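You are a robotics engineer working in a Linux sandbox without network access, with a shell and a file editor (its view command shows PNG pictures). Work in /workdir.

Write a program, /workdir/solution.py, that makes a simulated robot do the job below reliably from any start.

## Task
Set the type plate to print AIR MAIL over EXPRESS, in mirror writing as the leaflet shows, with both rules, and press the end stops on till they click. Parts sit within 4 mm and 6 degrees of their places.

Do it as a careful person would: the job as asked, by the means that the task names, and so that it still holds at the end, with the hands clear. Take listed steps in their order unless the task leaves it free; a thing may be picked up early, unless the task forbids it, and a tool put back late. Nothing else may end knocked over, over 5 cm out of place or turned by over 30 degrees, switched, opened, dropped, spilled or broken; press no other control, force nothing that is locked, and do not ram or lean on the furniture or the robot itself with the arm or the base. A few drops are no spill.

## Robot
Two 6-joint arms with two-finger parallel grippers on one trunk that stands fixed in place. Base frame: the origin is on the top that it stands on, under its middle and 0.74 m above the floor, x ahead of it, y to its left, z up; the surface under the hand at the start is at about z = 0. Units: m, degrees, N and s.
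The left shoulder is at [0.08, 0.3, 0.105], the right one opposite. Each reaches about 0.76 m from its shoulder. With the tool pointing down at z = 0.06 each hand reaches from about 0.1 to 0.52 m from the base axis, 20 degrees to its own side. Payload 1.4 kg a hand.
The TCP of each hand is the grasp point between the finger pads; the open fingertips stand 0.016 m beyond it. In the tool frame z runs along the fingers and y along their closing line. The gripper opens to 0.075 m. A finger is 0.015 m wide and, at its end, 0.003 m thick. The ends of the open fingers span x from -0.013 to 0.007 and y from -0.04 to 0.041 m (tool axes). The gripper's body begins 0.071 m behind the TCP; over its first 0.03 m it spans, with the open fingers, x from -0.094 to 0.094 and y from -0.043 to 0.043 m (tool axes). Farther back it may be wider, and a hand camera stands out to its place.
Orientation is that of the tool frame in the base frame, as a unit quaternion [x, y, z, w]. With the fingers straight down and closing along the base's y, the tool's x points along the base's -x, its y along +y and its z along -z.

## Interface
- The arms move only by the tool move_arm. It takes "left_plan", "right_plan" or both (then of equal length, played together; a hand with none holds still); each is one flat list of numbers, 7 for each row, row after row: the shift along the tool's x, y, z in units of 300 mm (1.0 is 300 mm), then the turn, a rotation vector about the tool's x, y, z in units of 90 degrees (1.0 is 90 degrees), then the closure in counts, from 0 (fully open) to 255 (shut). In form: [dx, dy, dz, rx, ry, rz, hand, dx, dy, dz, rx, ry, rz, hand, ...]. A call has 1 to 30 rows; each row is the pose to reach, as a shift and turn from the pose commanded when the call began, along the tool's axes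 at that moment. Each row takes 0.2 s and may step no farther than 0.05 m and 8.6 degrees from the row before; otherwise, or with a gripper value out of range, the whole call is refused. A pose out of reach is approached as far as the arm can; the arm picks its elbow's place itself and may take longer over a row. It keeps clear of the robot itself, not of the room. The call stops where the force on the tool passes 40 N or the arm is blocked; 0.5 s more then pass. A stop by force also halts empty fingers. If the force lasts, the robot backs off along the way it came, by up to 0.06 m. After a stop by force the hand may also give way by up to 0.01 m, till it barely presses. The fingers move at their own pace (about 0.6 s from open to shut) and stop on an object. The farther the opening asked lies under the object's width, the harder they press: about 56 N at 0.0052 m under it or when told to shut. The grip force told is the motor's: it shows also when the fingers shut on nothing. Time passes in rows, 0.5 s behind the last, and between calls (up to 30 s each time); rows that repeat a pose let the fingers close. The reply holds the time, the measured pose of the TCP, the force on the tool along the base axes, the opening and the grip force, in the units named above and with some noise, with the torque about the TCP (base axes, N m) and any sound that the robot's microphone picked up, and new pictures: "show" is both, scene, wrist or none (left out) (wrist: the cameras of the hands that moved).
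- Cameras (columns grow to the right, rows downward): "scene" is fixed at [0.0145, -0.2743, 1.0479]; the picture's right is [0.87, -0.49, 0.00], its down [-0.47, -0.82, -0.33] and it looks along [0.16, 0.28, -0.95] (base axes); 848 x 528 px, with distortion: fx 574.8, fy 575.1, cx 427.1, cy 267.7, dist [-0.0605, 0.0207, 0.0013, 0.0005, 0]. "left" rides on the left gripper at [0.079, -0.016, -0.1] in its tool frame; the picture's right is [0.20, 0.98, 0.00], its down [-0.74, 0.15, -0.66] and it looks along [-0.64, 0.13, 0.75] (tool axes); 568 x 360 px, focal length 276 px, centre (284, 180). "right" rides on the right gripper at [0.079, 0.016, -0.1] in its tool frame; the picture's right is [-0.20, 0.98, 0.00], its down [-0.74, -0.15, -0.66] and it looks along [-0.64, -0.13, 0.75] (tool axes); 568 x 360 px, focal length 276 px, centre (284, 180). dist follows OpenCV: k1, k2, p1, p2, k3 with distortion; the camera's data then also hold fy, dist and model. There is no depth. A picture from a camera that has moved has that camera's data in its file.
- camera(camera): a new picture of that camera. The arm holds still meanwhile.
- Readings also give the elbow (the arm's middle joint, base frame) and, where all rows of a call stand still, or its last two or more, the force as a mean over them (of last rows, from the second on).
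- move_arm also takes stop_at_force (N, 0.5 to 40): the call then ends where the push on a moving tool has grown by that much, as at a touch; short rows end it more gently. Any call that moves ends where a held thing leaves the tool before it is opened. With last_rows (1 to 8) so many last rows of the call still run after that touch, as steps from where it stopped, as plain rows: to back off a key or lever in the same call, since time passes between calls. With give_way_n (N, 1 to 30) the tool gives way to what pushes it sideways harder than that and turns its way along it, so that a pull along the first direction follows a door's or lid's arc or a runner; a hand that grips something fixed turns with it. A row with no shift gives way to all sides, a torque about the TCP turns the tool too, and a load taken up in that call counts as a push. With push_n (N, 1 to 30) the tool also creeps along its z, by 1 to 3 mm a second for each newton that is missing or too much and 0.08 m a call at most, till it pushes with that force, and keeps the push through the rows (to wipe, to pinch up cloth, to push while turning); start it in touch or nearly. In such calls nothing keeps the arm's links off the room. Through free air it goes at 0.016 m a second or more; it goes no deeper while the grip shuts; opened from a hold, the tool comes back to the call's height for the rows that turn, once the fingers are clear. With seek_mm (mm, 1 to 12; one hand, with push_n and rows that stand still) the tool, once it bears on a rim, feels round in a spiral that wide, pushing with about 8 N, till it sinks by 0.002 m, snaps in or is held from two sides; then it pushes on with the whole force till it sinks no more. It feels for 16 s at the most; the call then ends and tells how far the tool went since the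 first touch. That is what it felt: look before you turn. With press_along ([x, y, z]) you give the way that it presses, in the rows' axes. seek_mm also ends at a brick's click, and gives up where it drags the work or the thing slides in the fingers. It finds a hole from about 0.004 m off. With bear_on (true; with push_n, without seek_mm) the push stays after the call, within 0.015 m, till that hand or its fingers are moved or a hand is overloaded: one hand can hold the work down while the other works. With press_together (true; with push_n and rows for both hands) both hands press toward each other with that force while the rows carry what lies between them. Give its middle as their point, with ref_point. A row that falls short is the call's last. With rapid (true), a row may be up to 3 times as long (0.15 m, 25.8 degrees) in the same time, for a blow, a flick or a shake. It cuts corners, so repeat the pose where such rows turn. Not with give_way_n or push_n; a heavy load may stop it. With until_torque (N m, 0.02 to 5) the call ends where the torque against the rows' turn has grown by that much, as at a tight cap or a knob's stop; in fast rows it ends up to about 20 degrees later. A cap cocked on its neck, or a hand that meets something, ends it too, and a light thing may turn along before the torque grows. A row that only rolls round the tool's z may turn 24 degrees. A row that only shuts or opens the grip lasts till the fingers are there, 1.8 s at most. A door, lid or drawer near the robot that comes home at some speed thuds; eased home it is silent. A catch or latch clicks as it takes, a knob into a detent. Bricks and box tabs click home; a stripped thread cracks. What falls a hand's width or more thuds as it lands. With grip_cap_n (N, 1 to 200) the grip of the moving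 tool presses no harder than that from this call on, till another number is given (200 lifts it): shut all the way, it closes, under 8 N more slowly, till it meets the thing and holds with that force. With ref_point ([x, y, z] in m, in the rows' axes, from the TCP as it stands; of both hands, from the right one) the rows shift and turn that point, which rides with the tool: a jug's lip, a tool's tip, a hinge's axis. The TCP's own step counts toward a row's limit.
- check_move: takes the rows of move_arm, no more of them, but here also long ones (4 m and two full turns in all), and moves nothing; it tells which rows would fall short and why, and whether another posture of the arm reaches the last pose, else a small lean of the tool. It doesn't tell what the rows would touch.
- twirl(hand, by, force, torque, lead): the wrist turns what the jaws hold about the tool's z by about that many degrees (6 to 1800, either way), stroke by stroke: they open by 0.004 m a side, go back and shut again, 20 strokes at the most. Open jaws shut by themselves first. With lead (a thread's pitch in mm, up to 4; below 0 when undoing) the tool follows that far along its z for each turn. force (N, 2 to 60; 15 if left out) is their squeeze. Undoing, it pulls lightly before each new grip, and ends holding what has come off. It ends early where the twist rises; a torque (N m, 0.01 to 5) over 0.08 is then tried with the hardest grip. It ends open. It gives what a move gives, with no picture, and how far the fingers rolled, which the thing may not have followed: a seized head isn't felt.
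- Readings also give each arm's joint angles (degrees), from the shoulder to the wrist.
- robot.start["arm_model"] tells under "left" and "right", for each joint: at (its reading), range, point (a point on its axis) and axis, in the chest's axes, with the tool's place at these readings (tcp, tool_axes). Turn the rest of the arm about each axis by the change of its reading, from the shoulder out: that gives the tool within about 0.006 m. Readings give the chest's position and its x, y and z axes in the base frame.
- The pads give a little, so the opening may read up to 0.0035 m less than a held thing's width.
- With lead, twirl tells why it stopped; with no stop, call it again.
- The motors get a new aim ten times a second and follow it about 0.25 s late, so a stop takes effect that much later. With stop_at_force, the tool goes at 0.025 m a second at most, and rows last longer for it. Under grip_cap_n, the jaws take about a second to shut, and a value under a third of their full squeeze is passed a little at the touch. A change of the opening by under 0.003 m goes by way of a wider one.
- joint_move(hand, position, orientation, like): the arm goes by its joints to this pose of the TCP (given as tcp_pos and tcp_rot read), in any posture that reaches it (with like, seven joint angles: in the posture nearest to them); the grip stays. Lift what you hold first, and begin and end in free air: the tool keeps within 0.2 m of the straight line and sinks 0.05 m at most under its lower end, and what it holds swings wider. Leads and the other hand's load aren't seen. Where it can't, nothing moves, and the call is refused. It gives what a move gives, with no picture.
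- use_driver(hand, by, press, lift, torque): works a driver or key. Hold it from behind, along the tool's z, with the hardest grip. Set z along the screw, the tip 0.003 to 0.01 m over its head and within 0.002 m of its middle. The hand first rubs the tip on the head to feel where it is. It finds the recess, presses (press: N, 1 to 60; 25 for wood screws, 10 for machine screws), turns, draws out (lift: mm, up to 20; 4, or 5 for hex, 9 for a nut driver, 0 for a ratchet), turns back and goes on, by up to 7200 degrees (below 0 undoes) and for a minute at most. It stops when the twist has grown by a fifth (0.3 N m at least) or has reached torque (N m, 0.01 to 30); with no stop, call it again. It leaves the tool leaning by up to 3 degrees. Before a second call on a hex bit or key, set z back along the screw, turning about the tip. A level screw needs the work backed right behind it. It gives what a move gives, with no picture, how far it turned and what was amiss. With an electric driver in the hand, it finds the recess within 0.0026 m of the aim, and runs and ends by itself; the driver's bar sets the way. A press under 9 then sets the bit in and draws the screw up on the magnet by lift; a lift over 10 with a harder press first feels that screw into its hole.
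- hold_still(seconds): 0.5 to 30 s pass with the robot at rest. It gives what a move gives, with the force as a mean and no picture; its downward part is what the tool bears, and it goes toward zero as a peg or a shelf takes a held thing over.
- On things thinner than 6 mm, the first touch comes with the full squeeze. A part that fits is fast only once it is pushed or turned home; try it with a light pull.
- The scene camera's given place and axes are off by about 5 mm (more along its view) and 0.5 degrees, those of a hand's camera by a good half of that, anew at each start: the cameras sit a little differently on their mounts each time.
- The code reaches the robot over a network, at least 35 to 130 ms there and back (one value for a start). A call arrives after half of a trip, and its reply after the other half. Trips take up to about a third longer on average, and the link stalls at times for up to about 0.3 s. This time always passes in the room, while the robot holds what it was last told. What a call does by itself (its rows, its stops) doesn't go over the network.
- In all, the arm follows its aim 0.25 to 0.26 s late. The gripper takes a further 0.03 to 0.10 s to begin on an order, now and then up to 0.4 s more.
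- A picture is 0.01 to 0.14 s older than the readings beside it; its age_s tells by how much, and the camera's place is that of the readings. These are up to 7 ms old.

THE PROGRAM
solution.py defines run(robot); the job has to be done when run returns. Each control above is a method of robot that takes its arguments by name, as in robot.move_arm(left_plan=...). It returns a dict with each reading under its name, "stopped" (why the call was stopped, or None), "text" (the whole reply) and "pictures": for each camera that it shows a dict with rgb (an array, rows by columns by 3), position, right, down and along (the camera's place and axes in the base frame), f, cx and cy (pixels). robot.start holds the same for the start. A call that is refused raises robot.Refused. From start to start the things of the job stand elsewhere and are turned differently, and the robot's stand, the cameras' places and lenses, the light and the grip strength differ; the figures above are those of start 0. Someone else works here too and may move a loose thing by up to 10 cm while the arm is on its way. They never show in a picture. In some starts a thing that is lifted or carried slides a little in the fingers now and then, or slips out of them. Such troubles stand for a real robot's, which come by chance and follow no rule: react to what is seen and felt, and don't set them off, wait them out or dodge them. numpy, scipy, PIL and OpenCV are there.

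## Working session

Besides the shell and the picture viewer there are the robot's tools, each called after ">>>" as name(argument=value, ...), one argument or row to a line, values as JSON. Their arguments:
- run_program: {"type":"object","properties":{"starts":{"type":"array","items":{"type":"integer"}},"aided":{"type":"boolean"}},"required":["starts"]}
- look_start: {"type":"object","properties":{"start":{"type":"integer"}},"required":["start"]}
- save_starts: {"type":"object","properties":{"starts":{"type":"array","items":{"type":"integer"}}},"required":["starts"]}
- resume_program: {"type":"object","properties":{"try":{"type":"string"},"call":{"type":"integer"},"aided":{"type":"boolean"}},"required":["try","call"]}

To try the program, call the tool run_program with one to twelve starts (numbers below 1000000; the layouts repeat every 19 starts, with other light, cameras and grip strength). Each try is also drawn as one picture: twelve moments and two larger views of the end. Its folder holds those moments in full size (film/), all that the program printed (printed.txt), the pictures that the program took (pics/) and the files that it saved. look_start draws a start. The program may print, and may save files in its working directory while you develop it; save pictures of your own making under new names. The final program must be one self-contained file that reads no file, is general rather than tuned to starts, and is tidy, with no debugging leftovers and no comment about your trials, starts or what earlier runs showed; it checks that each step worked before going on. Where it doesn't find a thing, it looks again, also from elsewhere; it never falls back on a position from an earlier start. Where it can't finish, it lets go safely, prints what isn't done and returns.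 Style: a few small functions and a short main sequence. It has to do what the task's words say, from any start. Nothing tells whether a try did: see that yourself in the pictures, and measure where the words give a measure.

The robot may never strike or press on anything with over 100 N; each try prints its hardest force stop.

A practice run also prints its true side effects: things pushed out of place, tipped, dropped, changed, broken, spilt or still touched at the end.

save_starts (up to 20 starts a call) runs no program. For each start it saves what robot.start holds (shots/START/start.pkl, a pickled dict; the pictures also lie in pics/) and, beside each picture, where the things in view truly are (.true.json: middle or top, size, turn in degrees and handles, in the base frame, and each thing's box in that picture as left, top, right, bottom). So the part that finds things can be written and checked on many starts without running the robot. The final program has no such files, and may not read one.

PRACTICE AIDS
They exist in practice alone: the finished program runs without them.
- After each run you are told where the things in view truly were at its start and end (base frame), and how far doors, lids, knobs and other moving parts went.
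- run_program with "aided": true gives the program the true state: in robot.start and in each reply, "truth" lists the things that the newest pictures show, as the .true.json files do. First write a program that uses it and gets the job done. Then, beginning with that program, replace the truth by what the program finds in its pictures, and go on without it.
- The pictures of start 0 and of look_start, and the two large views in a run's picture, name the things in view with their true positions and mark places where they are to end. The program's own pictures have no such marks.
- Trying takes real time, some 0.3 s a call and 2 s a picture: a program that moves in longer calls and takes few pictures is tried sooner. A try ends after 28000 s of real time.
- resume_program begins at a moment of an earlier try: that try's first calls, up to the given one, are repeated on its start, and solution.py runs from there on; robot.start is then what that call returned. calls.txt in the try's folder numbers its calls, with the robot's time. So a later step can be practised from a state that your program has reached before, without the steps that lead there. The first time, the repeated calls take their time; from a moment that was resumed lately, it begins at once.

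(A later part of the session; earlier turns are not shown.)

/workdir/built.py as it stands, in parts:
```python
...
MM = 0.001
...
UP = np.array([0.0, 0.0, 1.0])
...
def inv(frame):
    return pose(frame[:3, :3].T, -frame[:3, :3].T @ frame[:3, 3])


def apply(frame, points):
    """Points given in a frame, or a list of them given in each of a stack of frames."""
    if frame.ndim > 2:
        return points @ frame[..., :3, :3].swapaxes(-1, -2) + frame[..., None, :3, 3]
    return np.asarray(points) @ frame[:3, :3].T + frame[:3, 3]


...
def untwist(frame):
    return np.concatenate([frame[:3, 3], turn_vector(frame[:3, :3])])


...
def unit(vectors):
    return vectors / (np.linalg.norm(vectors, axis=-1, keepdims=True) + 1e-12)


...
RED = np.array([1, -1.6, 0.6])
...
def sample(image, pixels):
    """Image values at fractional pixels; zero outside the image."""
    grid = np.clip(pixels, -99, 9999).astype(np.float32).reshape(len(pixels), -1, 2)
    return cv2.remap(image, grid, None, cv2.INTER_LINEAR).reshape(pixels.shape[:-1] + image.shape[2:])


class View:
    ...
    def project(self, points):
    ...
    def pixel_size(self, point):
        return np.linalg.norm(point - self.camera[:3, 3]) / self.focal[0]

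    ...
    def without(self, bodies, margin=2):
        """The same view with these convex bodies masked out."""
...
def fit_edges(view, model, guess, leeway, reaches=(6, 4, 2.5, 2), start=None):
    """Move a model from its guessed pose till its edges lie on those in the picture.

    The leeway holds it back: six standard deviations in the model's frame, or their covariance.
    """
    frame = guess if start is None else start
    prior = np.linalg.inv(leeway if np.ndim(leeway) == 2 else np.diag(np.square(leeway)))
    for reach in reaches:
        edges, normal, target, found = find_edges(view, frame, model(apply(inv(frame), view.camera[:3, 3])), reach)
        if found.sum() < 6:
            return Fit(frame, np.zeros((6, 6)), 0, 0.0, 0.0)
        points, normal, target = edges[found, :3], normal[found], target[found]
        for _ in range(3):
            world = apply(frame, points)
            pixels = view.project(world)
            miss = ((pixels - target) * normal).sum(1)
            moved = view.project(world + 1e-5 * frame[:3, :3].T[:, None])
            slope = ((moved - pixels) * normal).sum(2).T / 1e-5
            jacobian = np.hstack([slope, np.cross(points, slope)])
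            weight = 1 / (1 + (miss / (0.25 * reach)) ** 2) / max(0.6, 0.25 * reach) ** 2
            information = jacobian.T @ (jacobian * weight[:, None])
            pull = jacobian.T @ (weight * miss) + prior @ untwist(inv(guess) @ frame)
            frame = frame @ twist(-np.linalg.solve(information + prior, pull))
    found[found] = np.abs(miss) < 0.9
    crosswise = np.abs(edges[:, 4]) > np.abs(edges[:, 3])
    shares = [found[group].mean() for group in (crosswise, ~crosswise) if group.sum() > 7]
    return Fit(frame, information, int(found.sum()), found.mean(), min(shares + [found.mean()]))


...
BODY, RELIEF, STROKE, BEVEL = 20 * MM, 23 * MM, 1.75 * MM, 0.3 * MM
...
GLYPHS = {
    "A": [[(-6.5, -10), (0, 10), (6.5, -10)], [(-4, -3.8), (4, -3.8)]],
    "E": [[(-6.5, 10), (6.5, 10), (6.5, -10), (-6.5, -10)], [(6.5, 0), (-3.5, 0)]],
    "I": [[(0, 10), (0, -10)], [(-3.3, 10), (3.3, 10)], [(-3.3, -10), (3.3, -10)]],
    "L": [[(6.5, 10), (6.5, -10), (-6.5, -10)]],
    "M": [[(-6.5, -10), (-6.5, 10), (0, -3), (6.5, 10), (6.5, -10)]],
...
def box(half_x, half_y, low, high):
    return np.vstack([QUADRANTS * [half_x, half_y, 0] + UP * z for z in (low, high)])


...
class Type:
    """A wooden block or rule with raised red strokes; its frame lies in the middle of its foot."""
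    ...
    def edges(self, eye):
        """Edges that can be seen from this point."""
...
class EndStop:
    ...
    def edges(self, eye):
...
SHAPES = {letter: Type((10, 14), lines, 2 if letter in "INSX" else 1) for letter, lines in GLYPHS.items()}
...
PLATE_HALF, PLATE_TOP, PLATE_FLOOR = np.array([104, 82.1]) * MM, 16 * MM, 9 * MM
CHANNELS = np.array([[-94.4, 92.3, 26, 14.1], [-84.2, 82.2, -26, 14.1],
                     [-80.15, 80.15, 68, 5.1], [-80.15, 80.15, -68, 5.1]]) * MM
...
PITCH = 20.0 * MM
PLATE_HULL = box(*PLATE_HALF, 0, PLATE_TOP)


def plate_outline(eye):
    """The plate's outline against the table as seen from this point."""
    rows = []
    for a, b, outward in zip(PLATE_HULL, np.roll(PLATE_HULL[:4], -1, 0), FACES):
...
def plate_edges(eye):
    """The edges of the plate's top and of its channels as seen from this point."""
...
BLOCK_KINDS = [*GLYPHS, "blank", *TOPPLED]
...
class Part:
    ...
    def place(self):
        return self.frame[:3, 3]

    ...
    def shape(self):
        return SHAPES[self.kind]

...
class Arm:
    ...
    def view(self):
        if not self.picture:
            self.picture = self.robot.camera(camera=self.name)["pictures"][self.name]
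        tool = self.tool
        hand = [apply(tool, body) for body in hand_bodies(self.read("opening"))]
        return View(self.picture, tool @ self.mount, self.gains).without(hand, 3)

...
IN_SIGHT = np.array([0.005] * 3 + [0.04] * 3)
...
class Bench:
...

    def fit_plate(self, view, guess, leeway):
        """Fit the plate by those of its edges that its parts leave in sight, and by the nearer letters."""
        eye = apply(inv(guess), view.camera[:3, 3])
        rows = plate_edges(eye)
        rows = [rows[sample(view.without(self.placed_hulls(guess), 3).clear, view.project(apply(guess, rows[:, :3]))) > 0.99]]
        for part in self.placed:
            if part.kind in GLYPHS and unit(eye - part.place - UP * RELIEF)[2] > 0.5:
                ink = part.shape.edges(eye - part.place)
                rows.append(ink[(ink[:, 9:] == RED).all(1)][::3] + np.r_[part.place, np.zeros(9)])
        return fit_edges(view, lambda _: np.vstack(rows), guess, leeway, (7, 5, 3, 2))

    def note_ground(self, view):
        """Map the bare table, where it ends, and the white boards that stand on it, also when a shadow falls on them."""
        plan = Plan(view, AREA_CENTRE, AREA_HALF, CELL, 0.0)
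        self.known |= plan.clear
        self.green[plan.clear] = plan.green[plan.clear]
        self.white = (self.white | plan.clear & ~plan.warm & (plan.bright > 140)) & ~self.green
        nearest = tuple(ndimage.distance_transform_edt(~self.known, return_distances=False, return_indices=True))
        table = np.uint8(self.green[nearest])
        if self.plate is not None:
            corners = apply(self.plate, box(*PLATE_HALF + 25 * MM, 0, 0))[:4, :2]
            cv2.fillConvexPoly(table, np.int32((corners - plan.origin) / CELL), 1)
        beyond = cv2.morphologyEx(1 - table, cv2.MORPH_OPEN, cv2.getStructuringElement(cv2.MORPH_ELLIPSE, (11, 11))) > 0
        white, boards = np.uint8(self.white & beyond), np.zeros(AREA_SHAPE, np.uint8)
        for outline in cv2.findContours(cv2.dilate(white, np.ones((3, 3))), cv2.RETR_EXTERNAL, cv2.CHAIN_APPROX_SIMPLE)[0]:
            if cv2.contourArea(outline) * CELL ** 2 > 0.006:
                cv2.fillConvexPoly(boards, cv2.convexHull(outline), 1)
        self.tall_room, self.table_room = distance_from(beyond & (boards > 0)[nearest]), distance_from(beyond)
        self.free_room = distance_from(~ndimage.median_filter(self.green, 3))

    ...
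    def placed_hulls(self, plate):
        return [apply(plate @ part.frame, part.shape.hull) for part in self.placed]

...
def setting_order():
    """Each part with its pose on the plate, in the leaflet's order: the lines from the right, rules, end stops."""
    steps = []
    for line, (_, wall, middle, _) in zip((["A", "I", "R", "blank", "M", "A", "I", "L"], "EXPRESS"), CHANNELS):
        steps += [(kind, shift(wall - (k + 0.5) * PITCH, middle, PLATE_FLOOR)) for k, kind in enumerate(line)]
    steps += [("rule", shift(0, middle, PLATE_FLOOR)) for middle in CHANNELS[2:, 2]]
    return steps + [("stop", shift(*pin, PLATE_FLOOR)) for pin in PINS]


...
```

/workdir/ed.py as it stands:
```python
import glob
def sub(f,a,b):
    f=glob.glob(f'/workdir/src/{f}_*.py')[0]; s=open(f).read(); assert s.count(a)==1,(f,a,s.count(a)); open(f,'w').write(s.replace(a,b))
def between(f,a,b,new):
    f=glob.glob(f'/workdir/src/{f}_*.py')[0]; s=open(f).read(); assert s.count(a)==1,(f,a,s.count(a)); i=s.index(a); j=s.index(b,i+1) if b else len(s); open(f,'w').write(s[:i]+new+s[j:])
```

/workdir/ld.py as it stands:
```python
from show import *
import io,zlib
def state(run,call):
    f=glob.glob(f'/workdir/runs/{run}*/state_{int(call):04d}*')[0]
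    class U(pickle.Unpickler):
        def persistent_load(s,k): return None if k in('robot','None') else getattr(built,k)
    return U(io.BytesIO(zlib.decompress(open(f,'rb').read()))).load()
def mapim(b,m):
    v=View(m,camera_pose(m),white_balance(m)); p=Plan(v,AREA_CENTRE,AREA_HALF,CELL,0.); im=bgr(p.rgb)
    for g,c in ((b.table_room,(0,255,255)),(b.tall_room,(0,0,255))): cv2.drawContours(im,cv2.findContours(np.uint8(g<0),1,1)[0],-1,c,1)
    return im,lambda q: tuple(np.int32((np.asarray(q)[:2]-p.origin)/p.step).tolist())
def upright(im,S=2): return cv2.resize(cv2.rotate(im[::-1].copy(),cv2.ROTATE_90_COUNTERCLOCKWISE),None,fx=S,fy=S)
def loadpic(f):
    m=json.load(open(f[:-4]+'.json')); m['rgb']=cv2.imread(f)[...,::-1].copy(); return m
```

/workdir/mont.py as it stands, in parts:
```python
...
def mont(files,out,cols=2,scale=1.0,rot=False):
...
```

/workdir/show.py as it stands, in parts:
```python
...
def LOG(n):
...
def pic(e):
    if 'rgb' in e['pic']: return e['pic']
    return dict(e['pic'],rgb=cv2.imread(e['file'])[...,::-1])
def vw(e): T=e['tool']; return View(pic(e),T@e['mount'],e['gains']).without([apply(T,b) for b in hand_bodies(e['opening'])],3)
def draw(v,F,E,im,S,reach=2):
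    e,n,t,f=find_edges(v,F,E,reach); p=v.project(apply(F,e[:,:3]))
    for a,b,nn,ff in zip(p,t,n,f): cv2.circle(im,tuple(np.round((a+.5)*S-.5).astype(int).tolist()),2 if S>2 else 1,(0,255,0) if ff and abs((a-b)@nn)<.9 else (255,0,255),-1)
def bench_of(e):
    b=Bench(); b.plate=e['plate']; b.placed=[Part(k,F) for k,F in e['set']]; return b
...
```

```bash
cd /workdir && cat > t77.py <<'EOF'
from ld import *
np.set_printoptions(precision=1,suppress=True,linewidth=200)
L=LOG('057')
def fitp(e,v,guess,mode):
    b=bench_of(e); eye=apply(inv(guess),v.camera[:3,3]); rows=plate_edges(eye)
    rows=[rows[sample(v.without(b.placed_hulls(guess),3).clear,v.project(apply(guess,rows[:,:3])))>.99]]
    for p in b.placed:
        if p.kind in GLYPHS and unit(eye-p.place-UP*RELIEF)[2]>(.25 if 'ink' in mode else .5):
            ink=p.shape.edges(eye-p.place); rows.append(ink[(ink[:,9:]==RED).all(1)][::3]+np.r_[p.place,np.zeros(9)])
    if 'row' in mode:
        for _,wall,mid,_ in CHANNELS[:2]:
            n=sum(abs(p.place[1]-mid)<.005 and p.kind in BLOCK_KINDS for p in b.placed)
            at=np.array([wall-n*PITCH/2,mid,PLATE_TOP]); S=Type((10*n,14),[],2,PLATE_FLOOR+BODY-PLATE_TOP)
            E=S.edges(eye-at)+np.r_[at,np.zeros(9)]
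            others=[apply(guess@p.frame,p.shape.hull) for p in b.placed if abs(p.place[1]-mid)>.005 and abs(p.place[1]-eye[1])<abs(mid-eye[1])]
            rows.append(E[sample(v.without(others).clear,v.project(apply(guess,E[:,:3])))>.99])
    R=np.vstack(rows); return fit_edges(v,lambda _:R,guess,IN_SIGHT/[1,1,1,2,2,2],(7,5,3,2)),R
ims=[]
for n in (166,168,171,184,186,189,218,220,239,241,260,262):
    e=L[n]; v=vw(e).without([apply(e['tool']@e['H'],SHAPES['rule'].hull)]); out=[]
    for mode in ('','ink','row','ink row'):
        f,R=fitp(e,v,e['plate'],mode); held=e['tool']@e['H']
        out.append(f"{mode or 'old'} {f.hits} {f.share:.2f} {(untwist(inv(f.frame@setting_order()[16][1])@held)*U)[[0,1,2,4,5]]}")
        if mode=='ink row' and n in (184,186,189,220):
            im=cv2.resize(bgr(pic(e)['rgb']*e['gains']*1.2),None,fx=2,fy=2,interpolation=cv2.INTER_CUBIC); draw(v,f.frame,R,im,2); ims.append(im[:400,:900])
    print(n,' | '.join(out))
mont(ims,'v/m.png',2)
EOF
python3 t77.py
```

```text
166 old 141 0.98 [ -1.  137.3  44.   -0.7   0.1] | ink 147 0.97 [ -1.  137.3  44.   -0.8   0.1] | row 237 0.85 [ -0.8 137.1  44.2  -0.7  -0.1] | ink row 245 0.85 [ -0.8 137.   44.2  -0.7  -0. ]
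168 old 112 0.97 [ -0.5 136.5  27.2  -0.1  -0.2] | ink 125 0.96 [ -0.5 136.5  27.2  -0.1  -0.2] | row 200 0.78 [ -0.5 136.2  27.2  -0.1  -0.4] | ink row 217 0.80 [ -0.6 136.1  27.2  -0.1  -0.3]
171 old 88 0.94 [ -0.4 136.4  12.3  -0.1  -0.1] | ink 114 0.93 [ -0.4 136.4  12.4  -0.1  -0.1] | row 164 0.73 [ -0.5 136.3  12.5  -0.1  -0.2] | ink row 189 0.75 [ -0.5 136.2  12.4  -0.1  -0.2]
184 old 20 1.00 [-2.8 -2.5 44.1 -0.5  0.3] | ink 65 0.88 [ 1.7 -2.4 45.  -0.2  0.5] | row 96 0.73 [-0.1 -2.2 44.9 -0.4  0.2] | ink row 144 0.78 [ 1.6 -2.4 45.  -0.2  0.3]
186 old 22 0.92 [ 1.3 -0.6 24.9 -0.1 -0. ] | ink 39 0.76 [ 1.8 -0.9 25.2 -0.2  0.4] | row 99 0.63 [ 1.3 -0.5 25.  -0.3 -0.1] | ink row 118 0.64 [ 1.2 -0.5 25.  -0.3 -0.1]
189 old 9 0.69 [ 4.1 -0.5 13.8 -0.5  0.3] | ink 16 0.67 [ 2.4 -1.  12.9 -0.2 -0. ] | row 79 0.54 [ 1.  -1.  12.3 -0.7  0.1] | ink row 87 0.55 [ 1.  -0.9 12.1 -0.8  0. ]
218 old 25 0.96 [-0.7 -1.  42.9 -0.6  0.1] | ink 69 0.90 [ 2.5 -1.3 43.  -0.1  0.4] | row 102 0.71 [ 0.4 -1.1 42.8 -0.4  0.1] | ink row 142 0.74 [ 2.5 -1.2 43.  -0.1  0.2]
220 old 15 0.83 [ 3.2  0.3 21.4 -0.1  0.2] | ink 35 0.74 [ 2.9  0.1 21.2 -0.1  0.3] | row 97 0.62 [ 2.4  0.6 21.2 -0.2 -0.1] | ink row 111 0.60 [ 2.2  0.6 21.1 -0.2 -0.2]
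239 old 23 1.00 [-0.4 -1.2 44.3 -0.6  0.1] | ink 65 0.88 [ 3.  -1.2 44.6 -0.2  0.1] | row 99 0.70 [ 2.  -1.1 44.5 -0.3 -0.1] | ink row 139 0.74 [ 3.1 -1.2 44.6 -0.2  0. ]
241 old 14 0.70 [ 1.2  0.1 22.  -0.5  0.6] | ink 30 0.71 [ 4.7 -0.2 22.2 -0.3  0.8] | row 94 0.59 [ 4.   0.5 22.  -0.4  0.1] | ink row 113 0.62 [ 3.9  0.6 22.  -0.4  0.1]
260 old 22 1.00 [-0.8 -0.1 41.6 -1.   0.3] | ink 70 0.90 [ 3.3 -0.2 41.9 -0.5  0.4] | row 100 0.72 [ 2.7 -0.1 41.8 -0.6  0.3] | ink row 150 0.78 [ 3.3 -0.1 41.9 -0.5  0.3]
262 old 13 0.72 [ 0.9  0.8 22.2 -0.3  0.3] | ink 38 0.81 [ 4.2  0.6 22.4 -0.1  0.5] | row 93 0.61 [12.2  0.8 22.9  0.4  0.2] | ink row 118 0.65 [ 3.8  1.1 22.3 -0.1 -0. ]
```

View /workdir/v/m.png

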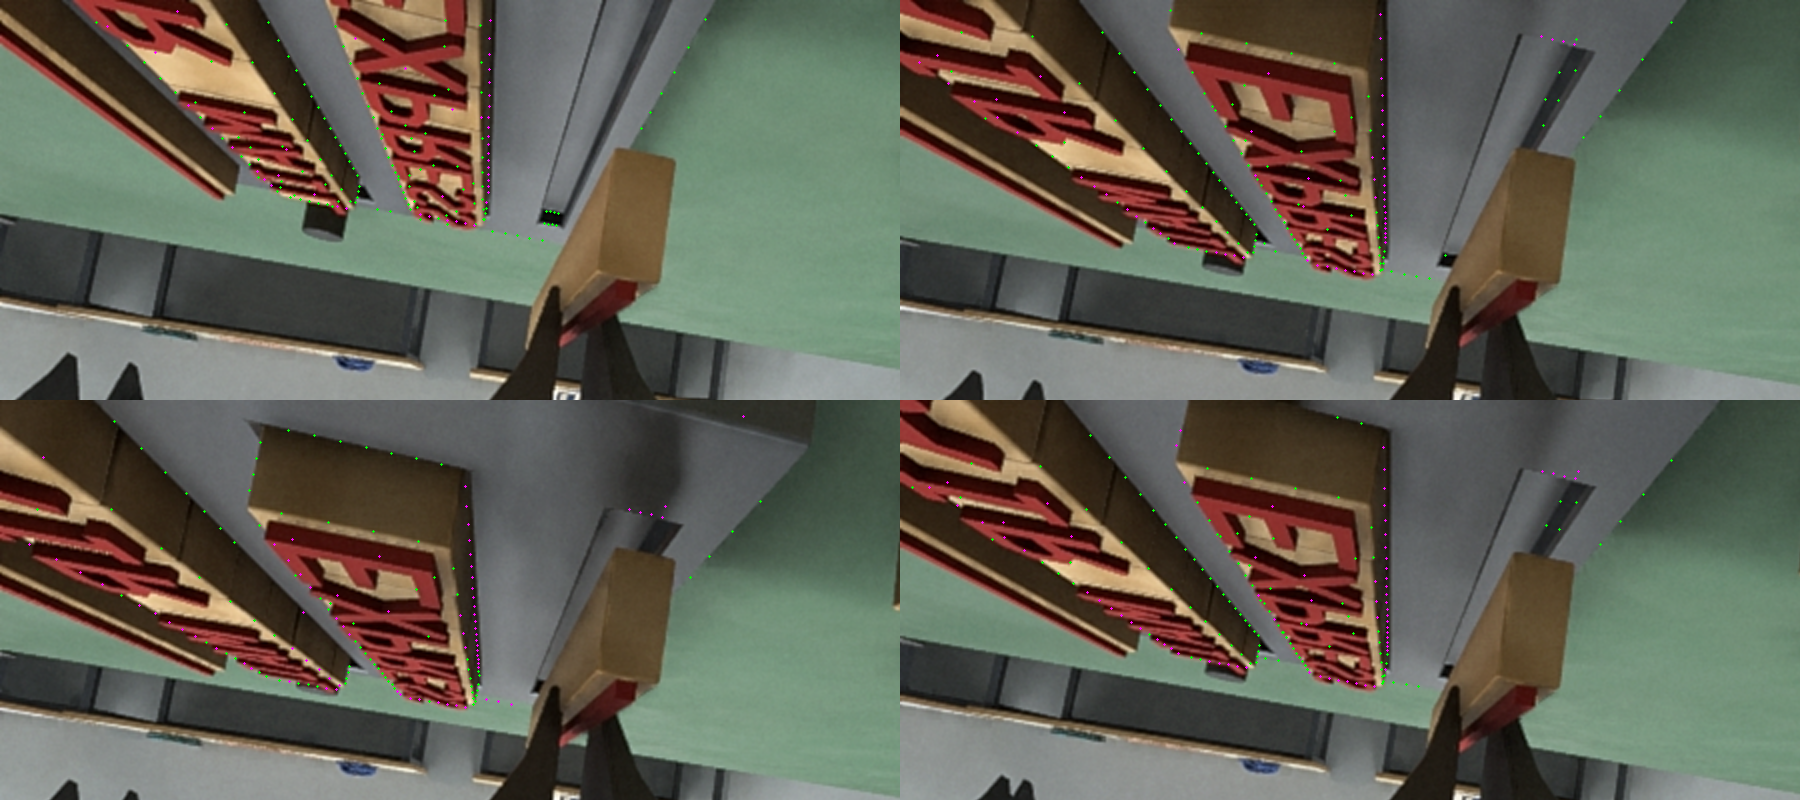

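```bash
cd /workdir && cat > t77.py <<'EOF'
from ld import *
np.set_printoptions(precision=1,suppress=True,linewidth=200)
L=LOG('057')
def fitp(e,v,guess,mode):
    b=bench_of(e); eye=apply(inv(guess),v.camera[:3,3]); rows=plate_edges(eye)
    rows=[rows[sample(v.without(b.placed_hulls(guess),3).clear,v.project(apply(guess,rows[:,:3])))>.99]]; n0=len(rows[0])
    for p in b.placed:
        if p.kind in GLYPHS and unit(eye-p.place-UP*RELIEF)[2]>(.25 if 'i' in mode else .5):
            ink=p.shape.edges(eye-p.place); rows.append(ink[(ink[:,9:]==RED).all(1)][::3]+np.r_[p.place,np.zeros(9)])
    if 'r' in mode:
        for (_,wall,mid,_),n in zip(CHANNELS[:2],(8,7)):
            if 'n' in mode and mid*eye[1]<0: continue
            at=np.array([wall-n*PITCH/2,mid,PLATE_TOP]); S=Type((10*n,14),[],2,PLATE_FLOOR+BODY-PLATE_TOP)
            E=S.edges(eye-at)+np.r_[at,np.zeros(9)]
            if 'c' in mode: E=E[np.linalg.norm(E[:,:3]-eye,axis=1)<.16]
            rows.append(E)
    if 'b' in mode:
        p=min(b.placed,key=lambda p:np.linalg.norm(p.place-eye)); S=Type((10,14),[],2,13*MM); at=p.place+UP*7*MM
        rows.append(S.edges(eye-at)+np.r_[at,np.zeros(9)])
    R=np.vstack(rows); return fit_edges(v,lambda _:R,guess,IN_SIGHT/[1,1,1,2,2,2],(7,5,3,2)),n0
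for n in (166,168,171,174,184,186,189,218,220,239,241,260,262):
    e=L[n]; v=vw(e).without([apply(e['tool']@e['H'],SHAPES['rule'].hull)]); out=[]
    for mode in ('ir','irn','irc','rc','ib'):
        f,n0=fitp(e,v,e['plate'],mode); held=e['tool']@e['H']
        out.append(f"{mode} {f.hits} {f.share:.2f} {f.least_share:.2f} {(untwist(inv(f.frame@setting_order()[16 if n>180 else 15][1])@held)*U)[[0,1,2,5]]}")
    print(n,n0,' | '.join(out))
EOF
python3 t77.py
```

```text
166 86 ir 245 0.85 0.81 [-0.8  1.  44.2 -0. ] | irn 179 0.88 0.85 [-0.7  1.2 44.4  0. ] | irc 158 0.96 0.96 [-0.8  1.3 44.2  0. ] | rc 150 0.96 0.95 [-0.8  1.3 44.2  0. ] | ib 158 0.89 0.87 [-0.8  1.3 44.3  0. ]
168 67 ir 217 0.80 0.78 [-0.6  0.1 27.2 -0.3] | irn 158 0.84 0.82 [-0.5  0.4 27.5 -0.2] | irc 148 0.89 0.88 [-0.5  0.5 27.3 -0.2] | rc 134 0.88 0.86 [-0.5  0.5 27.3 -0.2] | ib 142 0.85 0.80 [-0.4  0.5 27.4 -0.3]
171 60 ir 189 0.75 0.68 [-0.5  0.2 12.4 -0.2] | irn 144 0.82 0.79 [-0.4  0.4 12.6 -0.1] | irc 144 0.83 0.78 [-0.4  0.4 12.5 -0.2] | rc 117 0.81 0.74 [-0.4  0.4 12.4 -0.2] | ib 129 0.81 0.72 [-0.4  0.4 12.5 -0.1]
174 38 ir 143 0.67 0.54 [-0.3  0.2  0.2  0. ] | irn 109 0.76 0.68 [-0.2  0.2  0.1 -0. ] | irc 112 0.74 0.64 [-0.2  0.3 -0.  -0. ] | rc 75 0.65 0.39 [-0.2  0.4  0.1 -0.2] | ib 96 0.74 0.61 [-0.2  0.2  0.1 -0. ]
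184 23 ir 144 0.78 0.77 [ 1.6 -2.4 45.   0.3] | irn 100 0.75 0.75 [ 1.8 -2.4 45.1  0.4] | irc 77 0.84 0.82 [ 1.6 -2.4 45.   0.4] | rc 31 0.89 0.80 [-3.3 -2.4 44.5  0.1] | ib 68 0.85 0.79 [ 1.3 -2.4 44.9  0.3]
186 27 ir 118 0.64 0.52 [ 1.2 -0.5 25.  -0.1] | irn 77 0.63 0.54 [ 1.4 -0.6 25.1  0. ] | irc 72 0.73 0.71 [ 1.5 -0.8 25.1  0.2] | rc 52 0.73 0.69 [ 1.6 -0.9 25.1  0.2] | ib 50 0.63 0.56 [ 1.6 -0.9 25.1  0.4]
189 17 ir 102 0.59 0.49 [ 1.  -1.  12.6  0. ] | irn 63 0.58 0.55 [ 0.9 -0.7 11.6 -0.2] | irc 52 0.60 0.57 [ 1.3 -1.4 12.8  0.4] | rc 49 0.64 0.60 [ 1.4 -1.5 12.8  0.4] | ib 35 0.56 0.56 [ 1.7 -1.9 12.9  0.7]
218 26 ir 142 0.74 0.74 [ 2.5 -1.2 43.   0.2] | irn 104 0.75 0.72 [ 2.5 -1.2 43.   0.2] | irc 80 0.82 0.80 [ 2.6 -1.3 43.   0.4] | rc 34 0.79 0.64 [-1.6 -1.3 42.6  0.3] | ib 70 0.80 0.73 [ 2.5 -1.3 43.   0.4]
220 22 ir 114 0.61 0.48 [ 2.3  0.7 21.2 -0.1] | irn 71 0.56 0.51 [ 2.3  0.5 21.2 -0. ] | irc 68 0.69 0.65 [ 2.8  0.2 21.3  0.3] | rc 49 0.68 0.65 [ 3.1 -0.1 21.3  0.5] | ib 50 0.62 0.56 [ 2.8  0.1 21.3  0.4]
239 25 ir 139 0.74 0.73 [ 3.1 -1.2 44.6  0. ] | irn 99 0.73 0.72 [ 3.2 -1.2 44.6  0. ] | irc 74 0.79 0.78 [ 3.1 -1.3 44.6  0.1] | rc 33 0.75 0.62 [-1.1 -1.3 44.1  0.2] | ib 68 0.78 0.75 [ 3.  -1.2 44.6  0.1]
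241 24 ir 114 0.62 0.48 [ 3.8  0.6 22.   0.1] | irn 73 0.58 0.54 [ 3.9  0.4 22.1  0.3] | irc 69 0.70 0.68 [ 4.2  0.  22.1  0.6] | rc 57 0.76 0.71 [ 4.5 -0.3 22.1  0.7] | ib 51 0.65 0.59 [ 4.3 -0.2 22.1  0.8]
260 23 ir 150 0.78 0.78 [ 3.3 -0.1 41.9  0.3] | irn 107 0.77 0.74 [ 3.4 -0.2 41.9  0.3] | irc 78 0.79 0.76 [ 3.3 -0.2 41.8  0.4] | rc 32 0.82 0.71 [-0.9 -0.4 41.4  0.5] | ib 74 0.83 0.76 [ 2.9 -0.2 41.8  0.3]
262 23 ir 117 0.64 0.50 [ 3.7  1.1 22.3 -0. ] | irn 79 0.64 0.59 [ 3.8  1.  22.4  0.1] | irc 69 0.70 0.69 [ 4.   0.8 22.4  0.3] | rc 48 0.68 0.64 [ 4.1  0.6 22.3  0.4] | ib 51 0.65 0.56 [ 4.   0.7 22.4  0.5]
```

```bash
cd /workdir && cat > p5.py <<'EOF'
from ed import *
sub('c','return np.linalg.norm(point - self.camera[:3, 3]) / self.focal[0]','return np.linalg.norm(point - self.camera[:3, 3], axis=-1) / self.focal[0]')
sub('c','found[found] = np.abs(miss) < 0.9','found[found] = np.abs(miss) < np.maximum(0.9, 0.4 * MM / view.pixel_size(world))')
sub('d','''PLATE_HULL = box(*PLATE_HALF, 0, PLATE_TOP)
''','''PLATE_HULL = box(*PLATE_HALF, 0, PLATE_TOP)
TEXT = (["A", "I", "R", "blank", "M", "A", "I", "L"], list("EXPRESS"))
# What stands out of the plate when a line is complete, and where.
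LINES = [(Type((10 * len(line), 14), [], 2, PLATE_FLOOR + BODY - PLATE_TOP), np.array([wall - len(line) * PITCH / 2, middle, PLATE_TOP]))
         for line, (_, wall, middle, _) in zip(TEXT, CHANNELS)]
''')
sub('k','''zip((["A", "I", "R", "blank", "M", "A", "I", "L"], "EXPRESS"), CHANNELS)''','zip(TEXT, CHANNELS)')
between('h','    def fit_plate(','    def note_ground','''    def fit_plate(self, view, guess, leeway):
        """Fit the plate by those of its edges that its parts leave in sight and by the nearer letters.

        Where that is too little, farther letters and the outlines of the complete lines count as well.
        """
        eye = apply(inv(guess), view.camera[:3, 3])
        rows = plate_edges(eye)
        rows = [rows[sample(view.without(self.placed_hulls(guess), 3).clear, view.project(apply(guess, rows[:, :3]))) > 0.99]]
        scant = len(rows[0]) < 32 and len(self.placed) >= sum(map(len, TEXT))
        for part in self.placed:
            if part.kind in GLYPHS and unit(eye - part.place - UP * RELIEF)[2] > (0.25 if scant else 0.5):
                ink = part.shape.edges(eye - part.place)
                rows.append(ink[(ink[:, 9:] == RED).all(1)][::3] + np.r_[part.place, np.zeros(9)])
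        rows += [line.edges(eye - place) + np.r_[place, np.zeros(9)] for line, place in LINES if scant]
        return fit_edges(view, lambda _: np.vstack(rows), guess, leeway, (7, 5, 3, 2))

''')
EOF
python3 p5.py; cat > t78.py <<'EOF'
from ld import *
np.set_printoptions(precision=1,suppress=True,linewidth=200)
import collections
for d in ['057_']+[x[5:] for x in sorted(glob.glob('runs/035*')+glob.glob('runs/039*')+glob.glob('runs/040*'))]:
    L=LOG(d); out=[]; ns=[]
    for e in L:
        if e['tag']!='plate' or len(e['set'])<15 or not e.get('file') or 'H' not in e: continue
        v=vw(e).without([apply(e['tool']@e['H'],SHAPES[e['kind']].hull)]); b=bench_of(e); g=e['plate']
        eye=apply(inv(g),v.camera[:3,3]); rows=plate_edges(eye); n0=int((sample(v.without(b.placed_hulls(g),3).clear,v.project(apply(g,rows[:,:3])))>.99).sum()); ns.append(n0)
        if n0<32:
            f=b.fit_plate(v,g,IN_SIGHT/[1,1,1,2,2,2]); T=built.TEXT; built.TEXT=['x'*99]; f0=b.fit_plate(v,g,IN_SIGHT/[1,1,1,2,2,2]); built.TEXT=T
            H=e['tool']@e['H']
            print('  ',e['n'],e['kind'],n0,'old',f0.hits,round(f0.share,2),'new',f.hits,round(f.share,2),round(f.least_share,2),(apply(inv(f.frame),H[:3,3])-apply(inv(f0.frame),H[:3,3]))*1000)
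    print(d,len(ns),min(ns or [0]))
EOF
python3 t78.py
```

```text
   184 rule 23 old 20 1.0 new 144 0.78 0.77 [4.4 0.1 0.9]
   186 rule 27 old 22 0.92 new 119 0.65 0.54 [-0.1  0.2  0. ]
   189 rule 17 old 9 0.69 new 102 0.59 0.49 [-3.1 -0.5 -1.2]
   218 rule 26 old 25 0.96 new 142 0.74 0.74 [ 3.1 -0.1  0.1]
   220 rule 22 old 15 0.83 new 116 0.62 0.48 [-0.9  0.4 -0.2]
   239 rule 25 old 23 1.0 new 139 0.74 0.73 [3.5 0.  0.3]
   241 rule 24 old 14 0.7 new 114 0.62 0.48 [2.6 0.5 0. ]
   260 rule 23 old 22 1.0 new 150 0.78 0.78 [ 4.1 -0.   0.3]
   262 rule 23 old 13 0.72 new 119 0.65 0.54 [2.7 0.3 0.1]
   281 rule 23 old 25 1.0 new 144 0.75 0.73 [3.9 0.1 0.4]
   283 rule 23 old 12 0.71 new 117 0.63 0.5 [2.7 0.4 0.3]
   302 rule 25 old 27 1.0 new 145 0.75 0.75 [3.9 0.1 0.5]
   304 rule 22 old 12 0.71 new 118 0.63 0.5 [2.8 0.3 0.1]
   323 rule 22 old 23 1.0 new 143 0.74 0.74 [4.7 0.2 0.5]
   325 rule 22 old 12 0.71 new 115 0.61 0.48 [3.5 0.4 0. ]
   344 rule 25 old 27 1.0 new 148 0.73 0.72 [ 1.6 -0.1  0.1]
   346 rule 25 old 20 0.8 new 115 0.62 0.5 [5.4 0.3 0.5]
   349 rule 26 old 14 0.74 new 121 0.66 0.56 [3.6 0.3 0.3]
057_ 22 17
   498 rule 13 old 81 0.98 new 215 0.87 0.77 [ 0.   0.1 -0. ]
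   500 rule 17 old 66 0.99 new 188 0.74 0.67 [-0.1 -0.1  0.2]
   503 rule 21 old 56 0.92 new 177 0.71 0.71 [-0.4 -0.2  0.2]
   506 rule 21 old 60 0.97 new 182 0.73 0.66 [-0.2 -0.2  0.1]
   509 rule 24 old 49 0.96 new 168 0.71 0.67 [-0.4 -0.3  0.4]
035_start11 21 13
   531 rule 13 old 79 0.94 new 207 0.86 0.77 [ 0.4  0.2 -0.4]
   533 rule 18 old 64 0.94 new 184 0.74 0.67 [-0.1  0.1  0.2]
   536 rule 21 old 65 0.97 new 167 0.69 0.66 [-0.1  0.2  0.1]
   539 rule 21 old 61 0.91 new 159 0.65 0.63 [-0.2  0.1  0.2]
   542 rule 27 old 55 0.95 new 165 0.69 0.65 [-0.2  0.2  0.2]
   545 rule 15 old 65 0.96 new 177 0.71 0.68 [-0.1  0.1  0.2]
   548 rule 21 old 59 0.95 new 168 0.7 0.65 [-0.2  0.1  0.2]
   551 rule 22 old 58 0.92 new 162 0.67 0.65 [-0.1  0.2  0.1]
   554 rule 23 old 45 0.9 new 146 0.63 0.6 [-0.2  0.2  0.2]
035_start14 29 13
   586 rule 11 old 90 0.98 new 185 0.76 0.73 [-0.  -0.1  0.2]
   588 rule 16 old 83 0.98 new 167 0.73 0.72 [ 0.   0.1 -0.2]
   591 rule 23 old 79 0.95 new 161 0.7 0.68 [-0.   0.1 -0.1]
   594 rule 22 old 69 0.9 new 155 0.69 0.65 [-0.   0.2 -0.1]
035_start18 23 11
035_start6 0 0
   568 stop 27 old 46 0.96 new 77 0.81 0.79 [ 0.2 -0.1  0.3]
   570 stop 24 old 47 0.96 new 73 0.77 0.74 [ 0.3 -0.   0.3]
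   572 stop 23 old 49 0.96 new 78 0.79 0.75 [-0.1 -0.3 -0. ]
   573 stop 23 old 49 0.96 new 77 0.78 0.74 [-0.1 -0.4 -0. ]
   576 stop 31 old 46 0.96 new 73 0.77 0.74 [ 0.1 -0.1  0.3]
   579 stop 29 old 46 0.94 new 74 0.78 0.78 [ 0.2 -0.1  0.3]
   581 stop 24 old 51 0.98 new 80 0.82 0.79 [ 0.  -0.1  0.1]
   583 stop 23 old 50 0.98 new 74 0.78 0.74 [-0.  -0.3  0. ]
   585 stop 18 old 42 0.95 new 68 0.75 0.72 [-0.  -0.3 -0. ]
   586 stop 18 old 42 0.95 new 68 0.75 0.72 [-0.  -0.3 -0.1]
   589 stop 18 old 43 0.93 new 64 0.69 0.64 [ 0.3 -0.2  0.1]
039_start12 36 18
   513 rule 27 old 81 0.95 new 204 0.84 0.82 [-0.2  0.3 -0. ]
   515 rule 25 old 50 0.82 new 185 0.8 0.78 [-0.7  0.6 -0.3]
   518 rule 26 old 30 0.68 new 153 0.71 0.64 [-1.1 -0.  -0.3]
   521 rule 26 old 32 0.74 new 151 0.71 0.63 [-1.2  0.1 -0.3]
   524 rule 23 old 23 0.72 new 143 0.7 0.65 [-1.   0.1 -1.2]
   527 rule 23 old 52 0.9 new 171 0.75 0.72 [-0.5  0.5 -0.3]
   530 rule 27 old 33 0.73 new 150 0.71 0.68 [-1.1  0.1 -0.4]
   533 rule 20 old 20 0.77 new 120 0.61 0.5 [-0.9 -0.2  0.6]
   547 stop 31 old 43 0.75 new 64 0.66 0.65 [0.2 0.1 0.2]
   549 stop 29 old 49 0.86 new 74 0.71 0.7 [0.4 0.3 0.3]
   550 stop 30 old 49 0.84 new 77 0.73 0.73 [0.4 0.2 0.3]
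   553 stop 28 old 42 0.79 new 72 0.74 0.69 [1.1 0.6 0.8]
   565 stop 18 old 44 0.86 new 89 0.8 0.64 [-0.3  0.4 -0.4]
   567 stop 13 old 43 0.88 new 86 0.82 0.75 [-0.5  0.6 -0.4]
   569 stop 11 old 35 0.85 new 86 0.77 0.68 [-0.6  0.8 -0.4]
   570 stop 12 old 35 0.85 new 86 0.77 0.68 [-0.6  0.8 -0.4]
   573 stop 10 old 29 0.88 new 79 0.75 0.71 [-0.5  1.  -0.3]
039_start15 25 10
   531 rule 7 old 59 1.0 new 170 0.72 0.7 [-0.6 -0.1  0.6]
   533 rule 14 old 39 0.91 new 165 0.69 0.68 [-0.7 -0.3  0.3]
   536 rule 14 old 34 0.92 new 148 0.61 0.57 [-0.4 -0.2  0.2]
   539 rule 13 old 29 0.88 new 148 0.61 0.6 [-0.3 -0.3  0.2]
   542 rule 15 old 28 0.85 new 145 0.6 0.58 [-0.2 -0.2  0.1]
   545 rule 14 old 30 0.91 new 153 0.63 0.61 [-0.2 -0.3  0.1]
   548 rule 13 old 17 0.89 new 137 0.6 0.59 [-0.1  0.   0.5]
   551 rule 8 old 39 0.95 new 159 0.67 0.65 [-1.1 -0.4  0.6]
   554 rule 13 old 28 0.93 new 143 0.61 0.59 [-0.5 -0.2  0.3]
   557 rule 13 old 31 0.94 new 151 0.63 0.6 [-0.4 -0.3  0.2]
   560 rule 13 old 19 0.83 new 154 0.66 0.62 [-0.6 -0.4  0.5]
   563 rule 8 old 38 0.9 new 166 0.7 0.69 [-0.9 -0.4  0.4]
   566 rule 13 old 30 0.94 new 145 0.61 0.59 [-0.3 -0.2  0.1]
   569 rule 14 old 29 0.88 new 150 0.62 0.6 [-0.3 -0.2  0.2]
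   572 rule 20 old 22 0.88 new 133 0.6 0.57 [-0.8  0.  -0.1]
   605 stop 16 old 39 0.93 new 83 0.86 0.78 [ 0.6 -0.1  0.6]
   608 stop 16 old 40 0.93 new 85 0.87 0.77 [ 0.5 -0.1  0.5]
   610 stop 12 old 39 0.89 new 85 0.88 0.83 [0.4 0.  0.3]
   612 stop 12 old 37 0.9 new 80 0.81 0.8 [ 0.6 -0.   0.5]
   613 stop 12 old 37 0.9 new 79 0.8 0.8 [ 0.6 -0.   0.5]
   616 stop 8 old 34 0.94 new 77 0.77 0.75 [0.4 0.2 0.4]
039_start17 32 7
   560 stop 29 old 46 0.98 new 71 0.77 0.7 [ 0.1 -0.2  0.2]
   562 stop 24 old 48 0.98 new 69 0.74 0.69 [ 0.2 -0.1  0.2]
   564 stop 23 old 48 0.98 new 70 0.71 0.6 [-0.1 -0.4  0. ]
   565 stop 23 old 48 0.98 new 67 0.68 0.59 [-0.1 -0.3  0. ]
   568 stop 19 old 42 0.89 new 68 0.71 0.69 [0.3 0.  0.2]
039_start5 29 19
   555 rule 6 old 80 0.98 new 179 0.75 0.74 [-0.2 -0.1  0.3]
   557 rule 13 old 64 0.98 new 169 0.69 0.68 [-0.1  0.   0.3]
   560 rule 14 old 63 0.95 new 180 0.74 0.72 [-0.1  0.1  0.2]
   563 rule 13 old 56 0.95 new 163 0.67 0.67 [-0.1  0.1  0.1]
   566 rule 21 old 48 0.94 new 150 0.64 0.64 [ 0.1  0.3 -0. ]
039_start6 27 6
   587 rule 27 old 67 0.96 new 216 0.86 0.86 [-0.   0.4  0.2]
   589 rule 30 old 53 0.91 new 189 0.81 0.77 [-0.4  0.3  0. ]
   592 rule 27 old 52 0.95 new 183 0.79 0.75 [-0.6  0.4 -0.1]
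   595 rule 29 old 57 0.9 new 186 0.8 0.77 [-0.6  0.3 -0.1]
   598 rule 26 old 29 0.83 new 148 0.72 0.66 [-0.8  0.1 -0.1]
   601 rule 29 old 31 0.79 new 162 0.77 0.77 [-1.1  0.2 -0.1]
   604 rule 26 old 27 0.79 new 151 0.74 0.74 [-1.1  0.1 -0.1]
   607 rule 27 old 55 0.93 new 183 0.79 0.78 [-0.1  0.3  0. ]
   610 rule 29 old 30 0.83 new 154 0.73 0.71 [-1.   0.1 -0.2]
   613 rule 25 old 28 0.8 new 147 0.72 0.68 [-0.9  0.1 -0.2]
   616 rule 23 old 54 0.93 new 181 0.8 0.79 [-0.1  0.3  0.1]
   619 rule 26 old 51 0.89 new 186 0.81 0.8 [-0.1  0.3  0.1]
   622 rule 29 old 32 0.8 new 156 0.74 0.71 [-0.9  0.1 -0.2]
   625 rule 27 old 30 0.88 new 149 0.74 0.73 [-1.   0.  -0.1]
   628 rule 27 old 52 0.91 new 188 0.82 0.77 [-0.6  0.4  0.1]
   631 rule 29 old 39 0.83 new 158 0.75 0.73 [-1.1  0.3 -0.4]
   634 rule 25 old 23 0.88 new 119 0.64 0.62 [-1.  -0.1  0.6]
   650 stop 31 old 52 0.91 new 77 0.75 0.65 [0.9 0.3 0.9]
   652 stop 28 old 51 0.91 new 80 0.77 0.75 [0.4 0.  0.4]
   653 stop 28 old 54 0.95 new 78 0.74 0.72 [ 0.3 -0.1  0.3]
   656 stop 22 old 47 0.98 new 69 0.74 0.68 [0.5 0.  0.4]
040_start102 36 22
   505 rule 31 old 80 0.92 new 179 0.79 0.72 [0.2 0.4 0.2]
   513 rule 29 old 41 0.85 new 119 0.68 0.61 [-0.2 -0.2 -0.2]
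   547 stop 29 old 56 0.93 new 96 0.77 0.73 [0.  0.2 0. ]
   549 stop 21 old 49 0.82 new 94 0.74 0.72 [-0.   0.2 -0.1]
   551 stop 21 old 51 0.85 new 85 0.69 0.65 [-0.   0.2  0. ]
   553 stop 21 old 48 0.8 new 88 0.71 0.67 [0.1 0.2 0.1]
   555 stop 19 old 47 0.84 new 81 0.67 0.64 [0.1 0.1 0.2]
   556 stop 19 old 48 0.86 new 81 0.67 0.66 [0.  0.2 0.1]
   559 stop 20 old 44 0.81 new 76 0.64 0.62 [-0.4  0.2  0.2]
040_start103 24 19
   466 rule 31 old 55 0.83 new 174 0.74 0.62 [-0.2  0.   0.3]
   515 stop 18 old 31 0.76 new 68 0.75 0.69 [ 0.2 -0.1  0.1]
   517 stop 14 old 36 0.84 new 73 0.78 0.72 [ 0.5 -0.2  0.4]
   519 stop 15 old 35 0.83 new 78 0.82 0.8 [ 0.5 -0.2  0.4]
   520 stop 15 old 35 0.83 new 79 0.83 0.81 [ 0.6 -0.2  0.5]
   523 stop 20 old 31 0.72 new 69 0.74 0.69 [ 0.1 -0.   0.2]
   525 stop 16 old 35 0.83 new 74 0.84 0.83 [ 0.2 -0.1  0.1]
   527 stop 15 old 35 0.83 new 77 0.81 0.79 [ 0.4 -0.1  0.3]
   529 stop 16 old 36 0.8 new 76 0.75 0.73 [ 0.4 -0.1  0.3]
   530 stop 15 old 36 0.84 new 76 0.75 0.74 [ 0.3 -0.1  0.2]
   533 stop 14 old 29 0.81 new 73 0.78 0.73 [ 0.4 -0.1  0.4]
040_start104 28 14
   567 stop 31 old 54 0.93 new 79 0.81 0.71 [-0.  -0.2  0.1]
   569 stop 29 old 55 0.96 new 77 0.78 0.76 [ 0.  -0.3  0.1]
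   570 stop 29 old 56 0.97 new 80 0.8 0.78 [ 0.  -0.2  0.1]
   573 stop 22 old 49 0.98 new 69 0.75 0.72 [ 0.2 -0.2  0.1]
   585 stop 27 old 52 0.91 new 97 0.8 0.77 [0.1 0.1 0.2]
   587 stop 23 old 50 0.88 new 90 0.76 0.75 [0.1 0.1 0.2]
   589 stop 20 old 49 0.86 new 84 0.73 0.72 [0.1 0.  0.1]
   590 stop 20 old 49 0.86 new 87 0.76 0.75 [0.1 0.  0.1]
   593 stop 11 old 39 0.85 new 73 0.66 0.63 [ 0.1 -0.   0.2]
040_start105 25 11
   562 rule 22 old 90 0.96 new 169 0.78 0.72 [ 0.7 -0.2  0.8]
   564 rule 20 old 83 0.95 new 163 0.73 0.66 [ 0.   0.1 -0.1]
   567 rule 20 old 59 0.91 new 154 0.7 0.67 [-0.1  0.1 -0.3]
   570 rule 17 old 48 0.94 new 130 0.61 0.6 [-0.1  0.3 -0.1]
   586 stop 31 old 53 0.96 new 85 0.83 0.81 [0.5 0.3 0.5]
   587 stop 31 old 50 0.91 new 86 0.84 0.83 [0.6 0.4 0.5]
   590 stop 23 old 43 0.91 new 77 0.84 0.84 [1.4 0.8 1. ]
   602 stop 24 old 49 0.86 new 97 0.8 0.78 [0.3 0.1 0.4]
   605 stop 25 old 50 0.88 new 99 0.82 0.79 [0.3 0.  0.4]
   607 stop 20 old 49 0.88 new 92 0.79 0.79 [ 0.4 -0.   0.3]
   609 stop 22 old 48 0.86 new 95 0.79 0.78 [0.5 0.1 0.6]
   611 stop 21 old 47 0.82 new 92 0.78 0.76 [0.4 0.1 0.5]
   613 stop 15 old 46 0.88 new 82 0.72 0.67 [ 0.4 -0.   0.3]
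   614 stop 15 old 46 0.88 new 84 0.74 0.69 [ 0.4 -0.   0.4]
   617 stop 13 old 33 0.75 new 69 0.67 0.62 [0.3 0.1 0.1]
040_start108 23 13
   468 rule 28 old 92 0.99 new 215 0.88 0.86 [-0.1  0.4 -0. ]
   470 rule 26 old 69 0.86 new 173 0.75 0.73 [-0.3  0.4 -0.2]
   473 rule 23 old 54 0.86 new 146 0.7 0.69 [-0.8  0.5 -0.6]
   476 rule 19 old 42 0.79 new 131 0.69 0.66 [-1.4  0.6 -0.6]
   510 stop 24 old 53 0.93 new 98 0.8 0.77 [0.3 0.1 0.3]
   513 stop 25 old 52 0.91 new 99 0.82 0.82 [0.2 0.1 0.2]
   515 stop 24 old 52 0.93 new 94 0.78 0.76 [0.2 0.1 0.2]
   517 stop 22 old 51 0.91 new 95 0.81 0.8 [0.2 0.1 0.2]
   519 stop 13 old 41 0.85 new 88 0.79 0.78 [0.2 0.1 0.2]
   520 stop 12 old 40 0.85 new 84 0.76 0.76 [0.2 0.1 0.1]
   523 stop 13 old 41 0.87 new 80 0.74 0.72 [ 0.4 -0.1  0.3]
040_start114 24 12
   575 stop 31 old 56 0.89 new 98 0.78 0.76 [0.2 0.  0.2]
   577 stop 22 old 51 0.85 new 95 0.77 0.74 [0.2 0.  0.1]
   579 stop 20 old 48 0.84 new 90 0.74 0.7 [0.2 0.  0.2]
   580 stop 20 old 49 0.86 new 85 0.7 0.66 [0.2 0.  0.2]
   583 stop 20 old 49 0.88 new 83 0.7 0.66 [0.3 0.  0.2]
040_start115 20 20
040_start116 26 35
   610 stop 31 old 57 0.89 new 98 0.78 0.74 [0.1 0.1 0.2]
   612 stop 21 old 50 0.83 new 90 0.73 0.72 [0.1 0.  0.2]
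   614 stop 12 old 41 0.85 new 74 0.67 0.59 [0.1 0.  0.1]
   615 stop 11 old 41 0.87 new 74 0.67 0.58 [ 0.2 -0.1  0.2]
   618 stop 12 old 44 0.92 new 76 0.69 0.61 [ 0.3 -0.   0.2]
040_start117 30 11
   483 rule 27 old 75 0.89 new 178 0.75 0.72 [-0.6  0.2 -0.1]
   486 rule 26 old 58 0.87 new 169 0.78 0.78 [-1.1  0.3 -0.4]
   489 rule 26 old 57 0.84 new 165 0.76 0.73 [-1.3  0.3 -0.4]
   492 rule 23 old 46 0.85 new 154 0.76 0.73 [-1.7  0.4 -0.6]
   507 stop 31 old 53 0.93 new 78 0.75 0.66 [0.8 0.5 0.8]
   509 stop 31 old 53 0.93 new 77 0.76 0.67 [0.7 0.4 0.7]
   510 stop 31 old 53 0.93 new 76 0.75 0.69 [0.7 0.4 0.7]
   515 stop 31 old 54 0.95 new 81 0.79 0.71 [0.7 0.4 0.8]
   517 stop 28 old 53 0.91 new 80 0.75 0.73 [0.9 0.4 0.7]
   518 stop 27 old 53 0.93 new 80 0.75 0.72 [0.8 0.5 0.7]
   521 stop 22 old 47 0.94 new 77 0.78 0.75 [0.6 0.2 0.6]
040_start118 25 22
```

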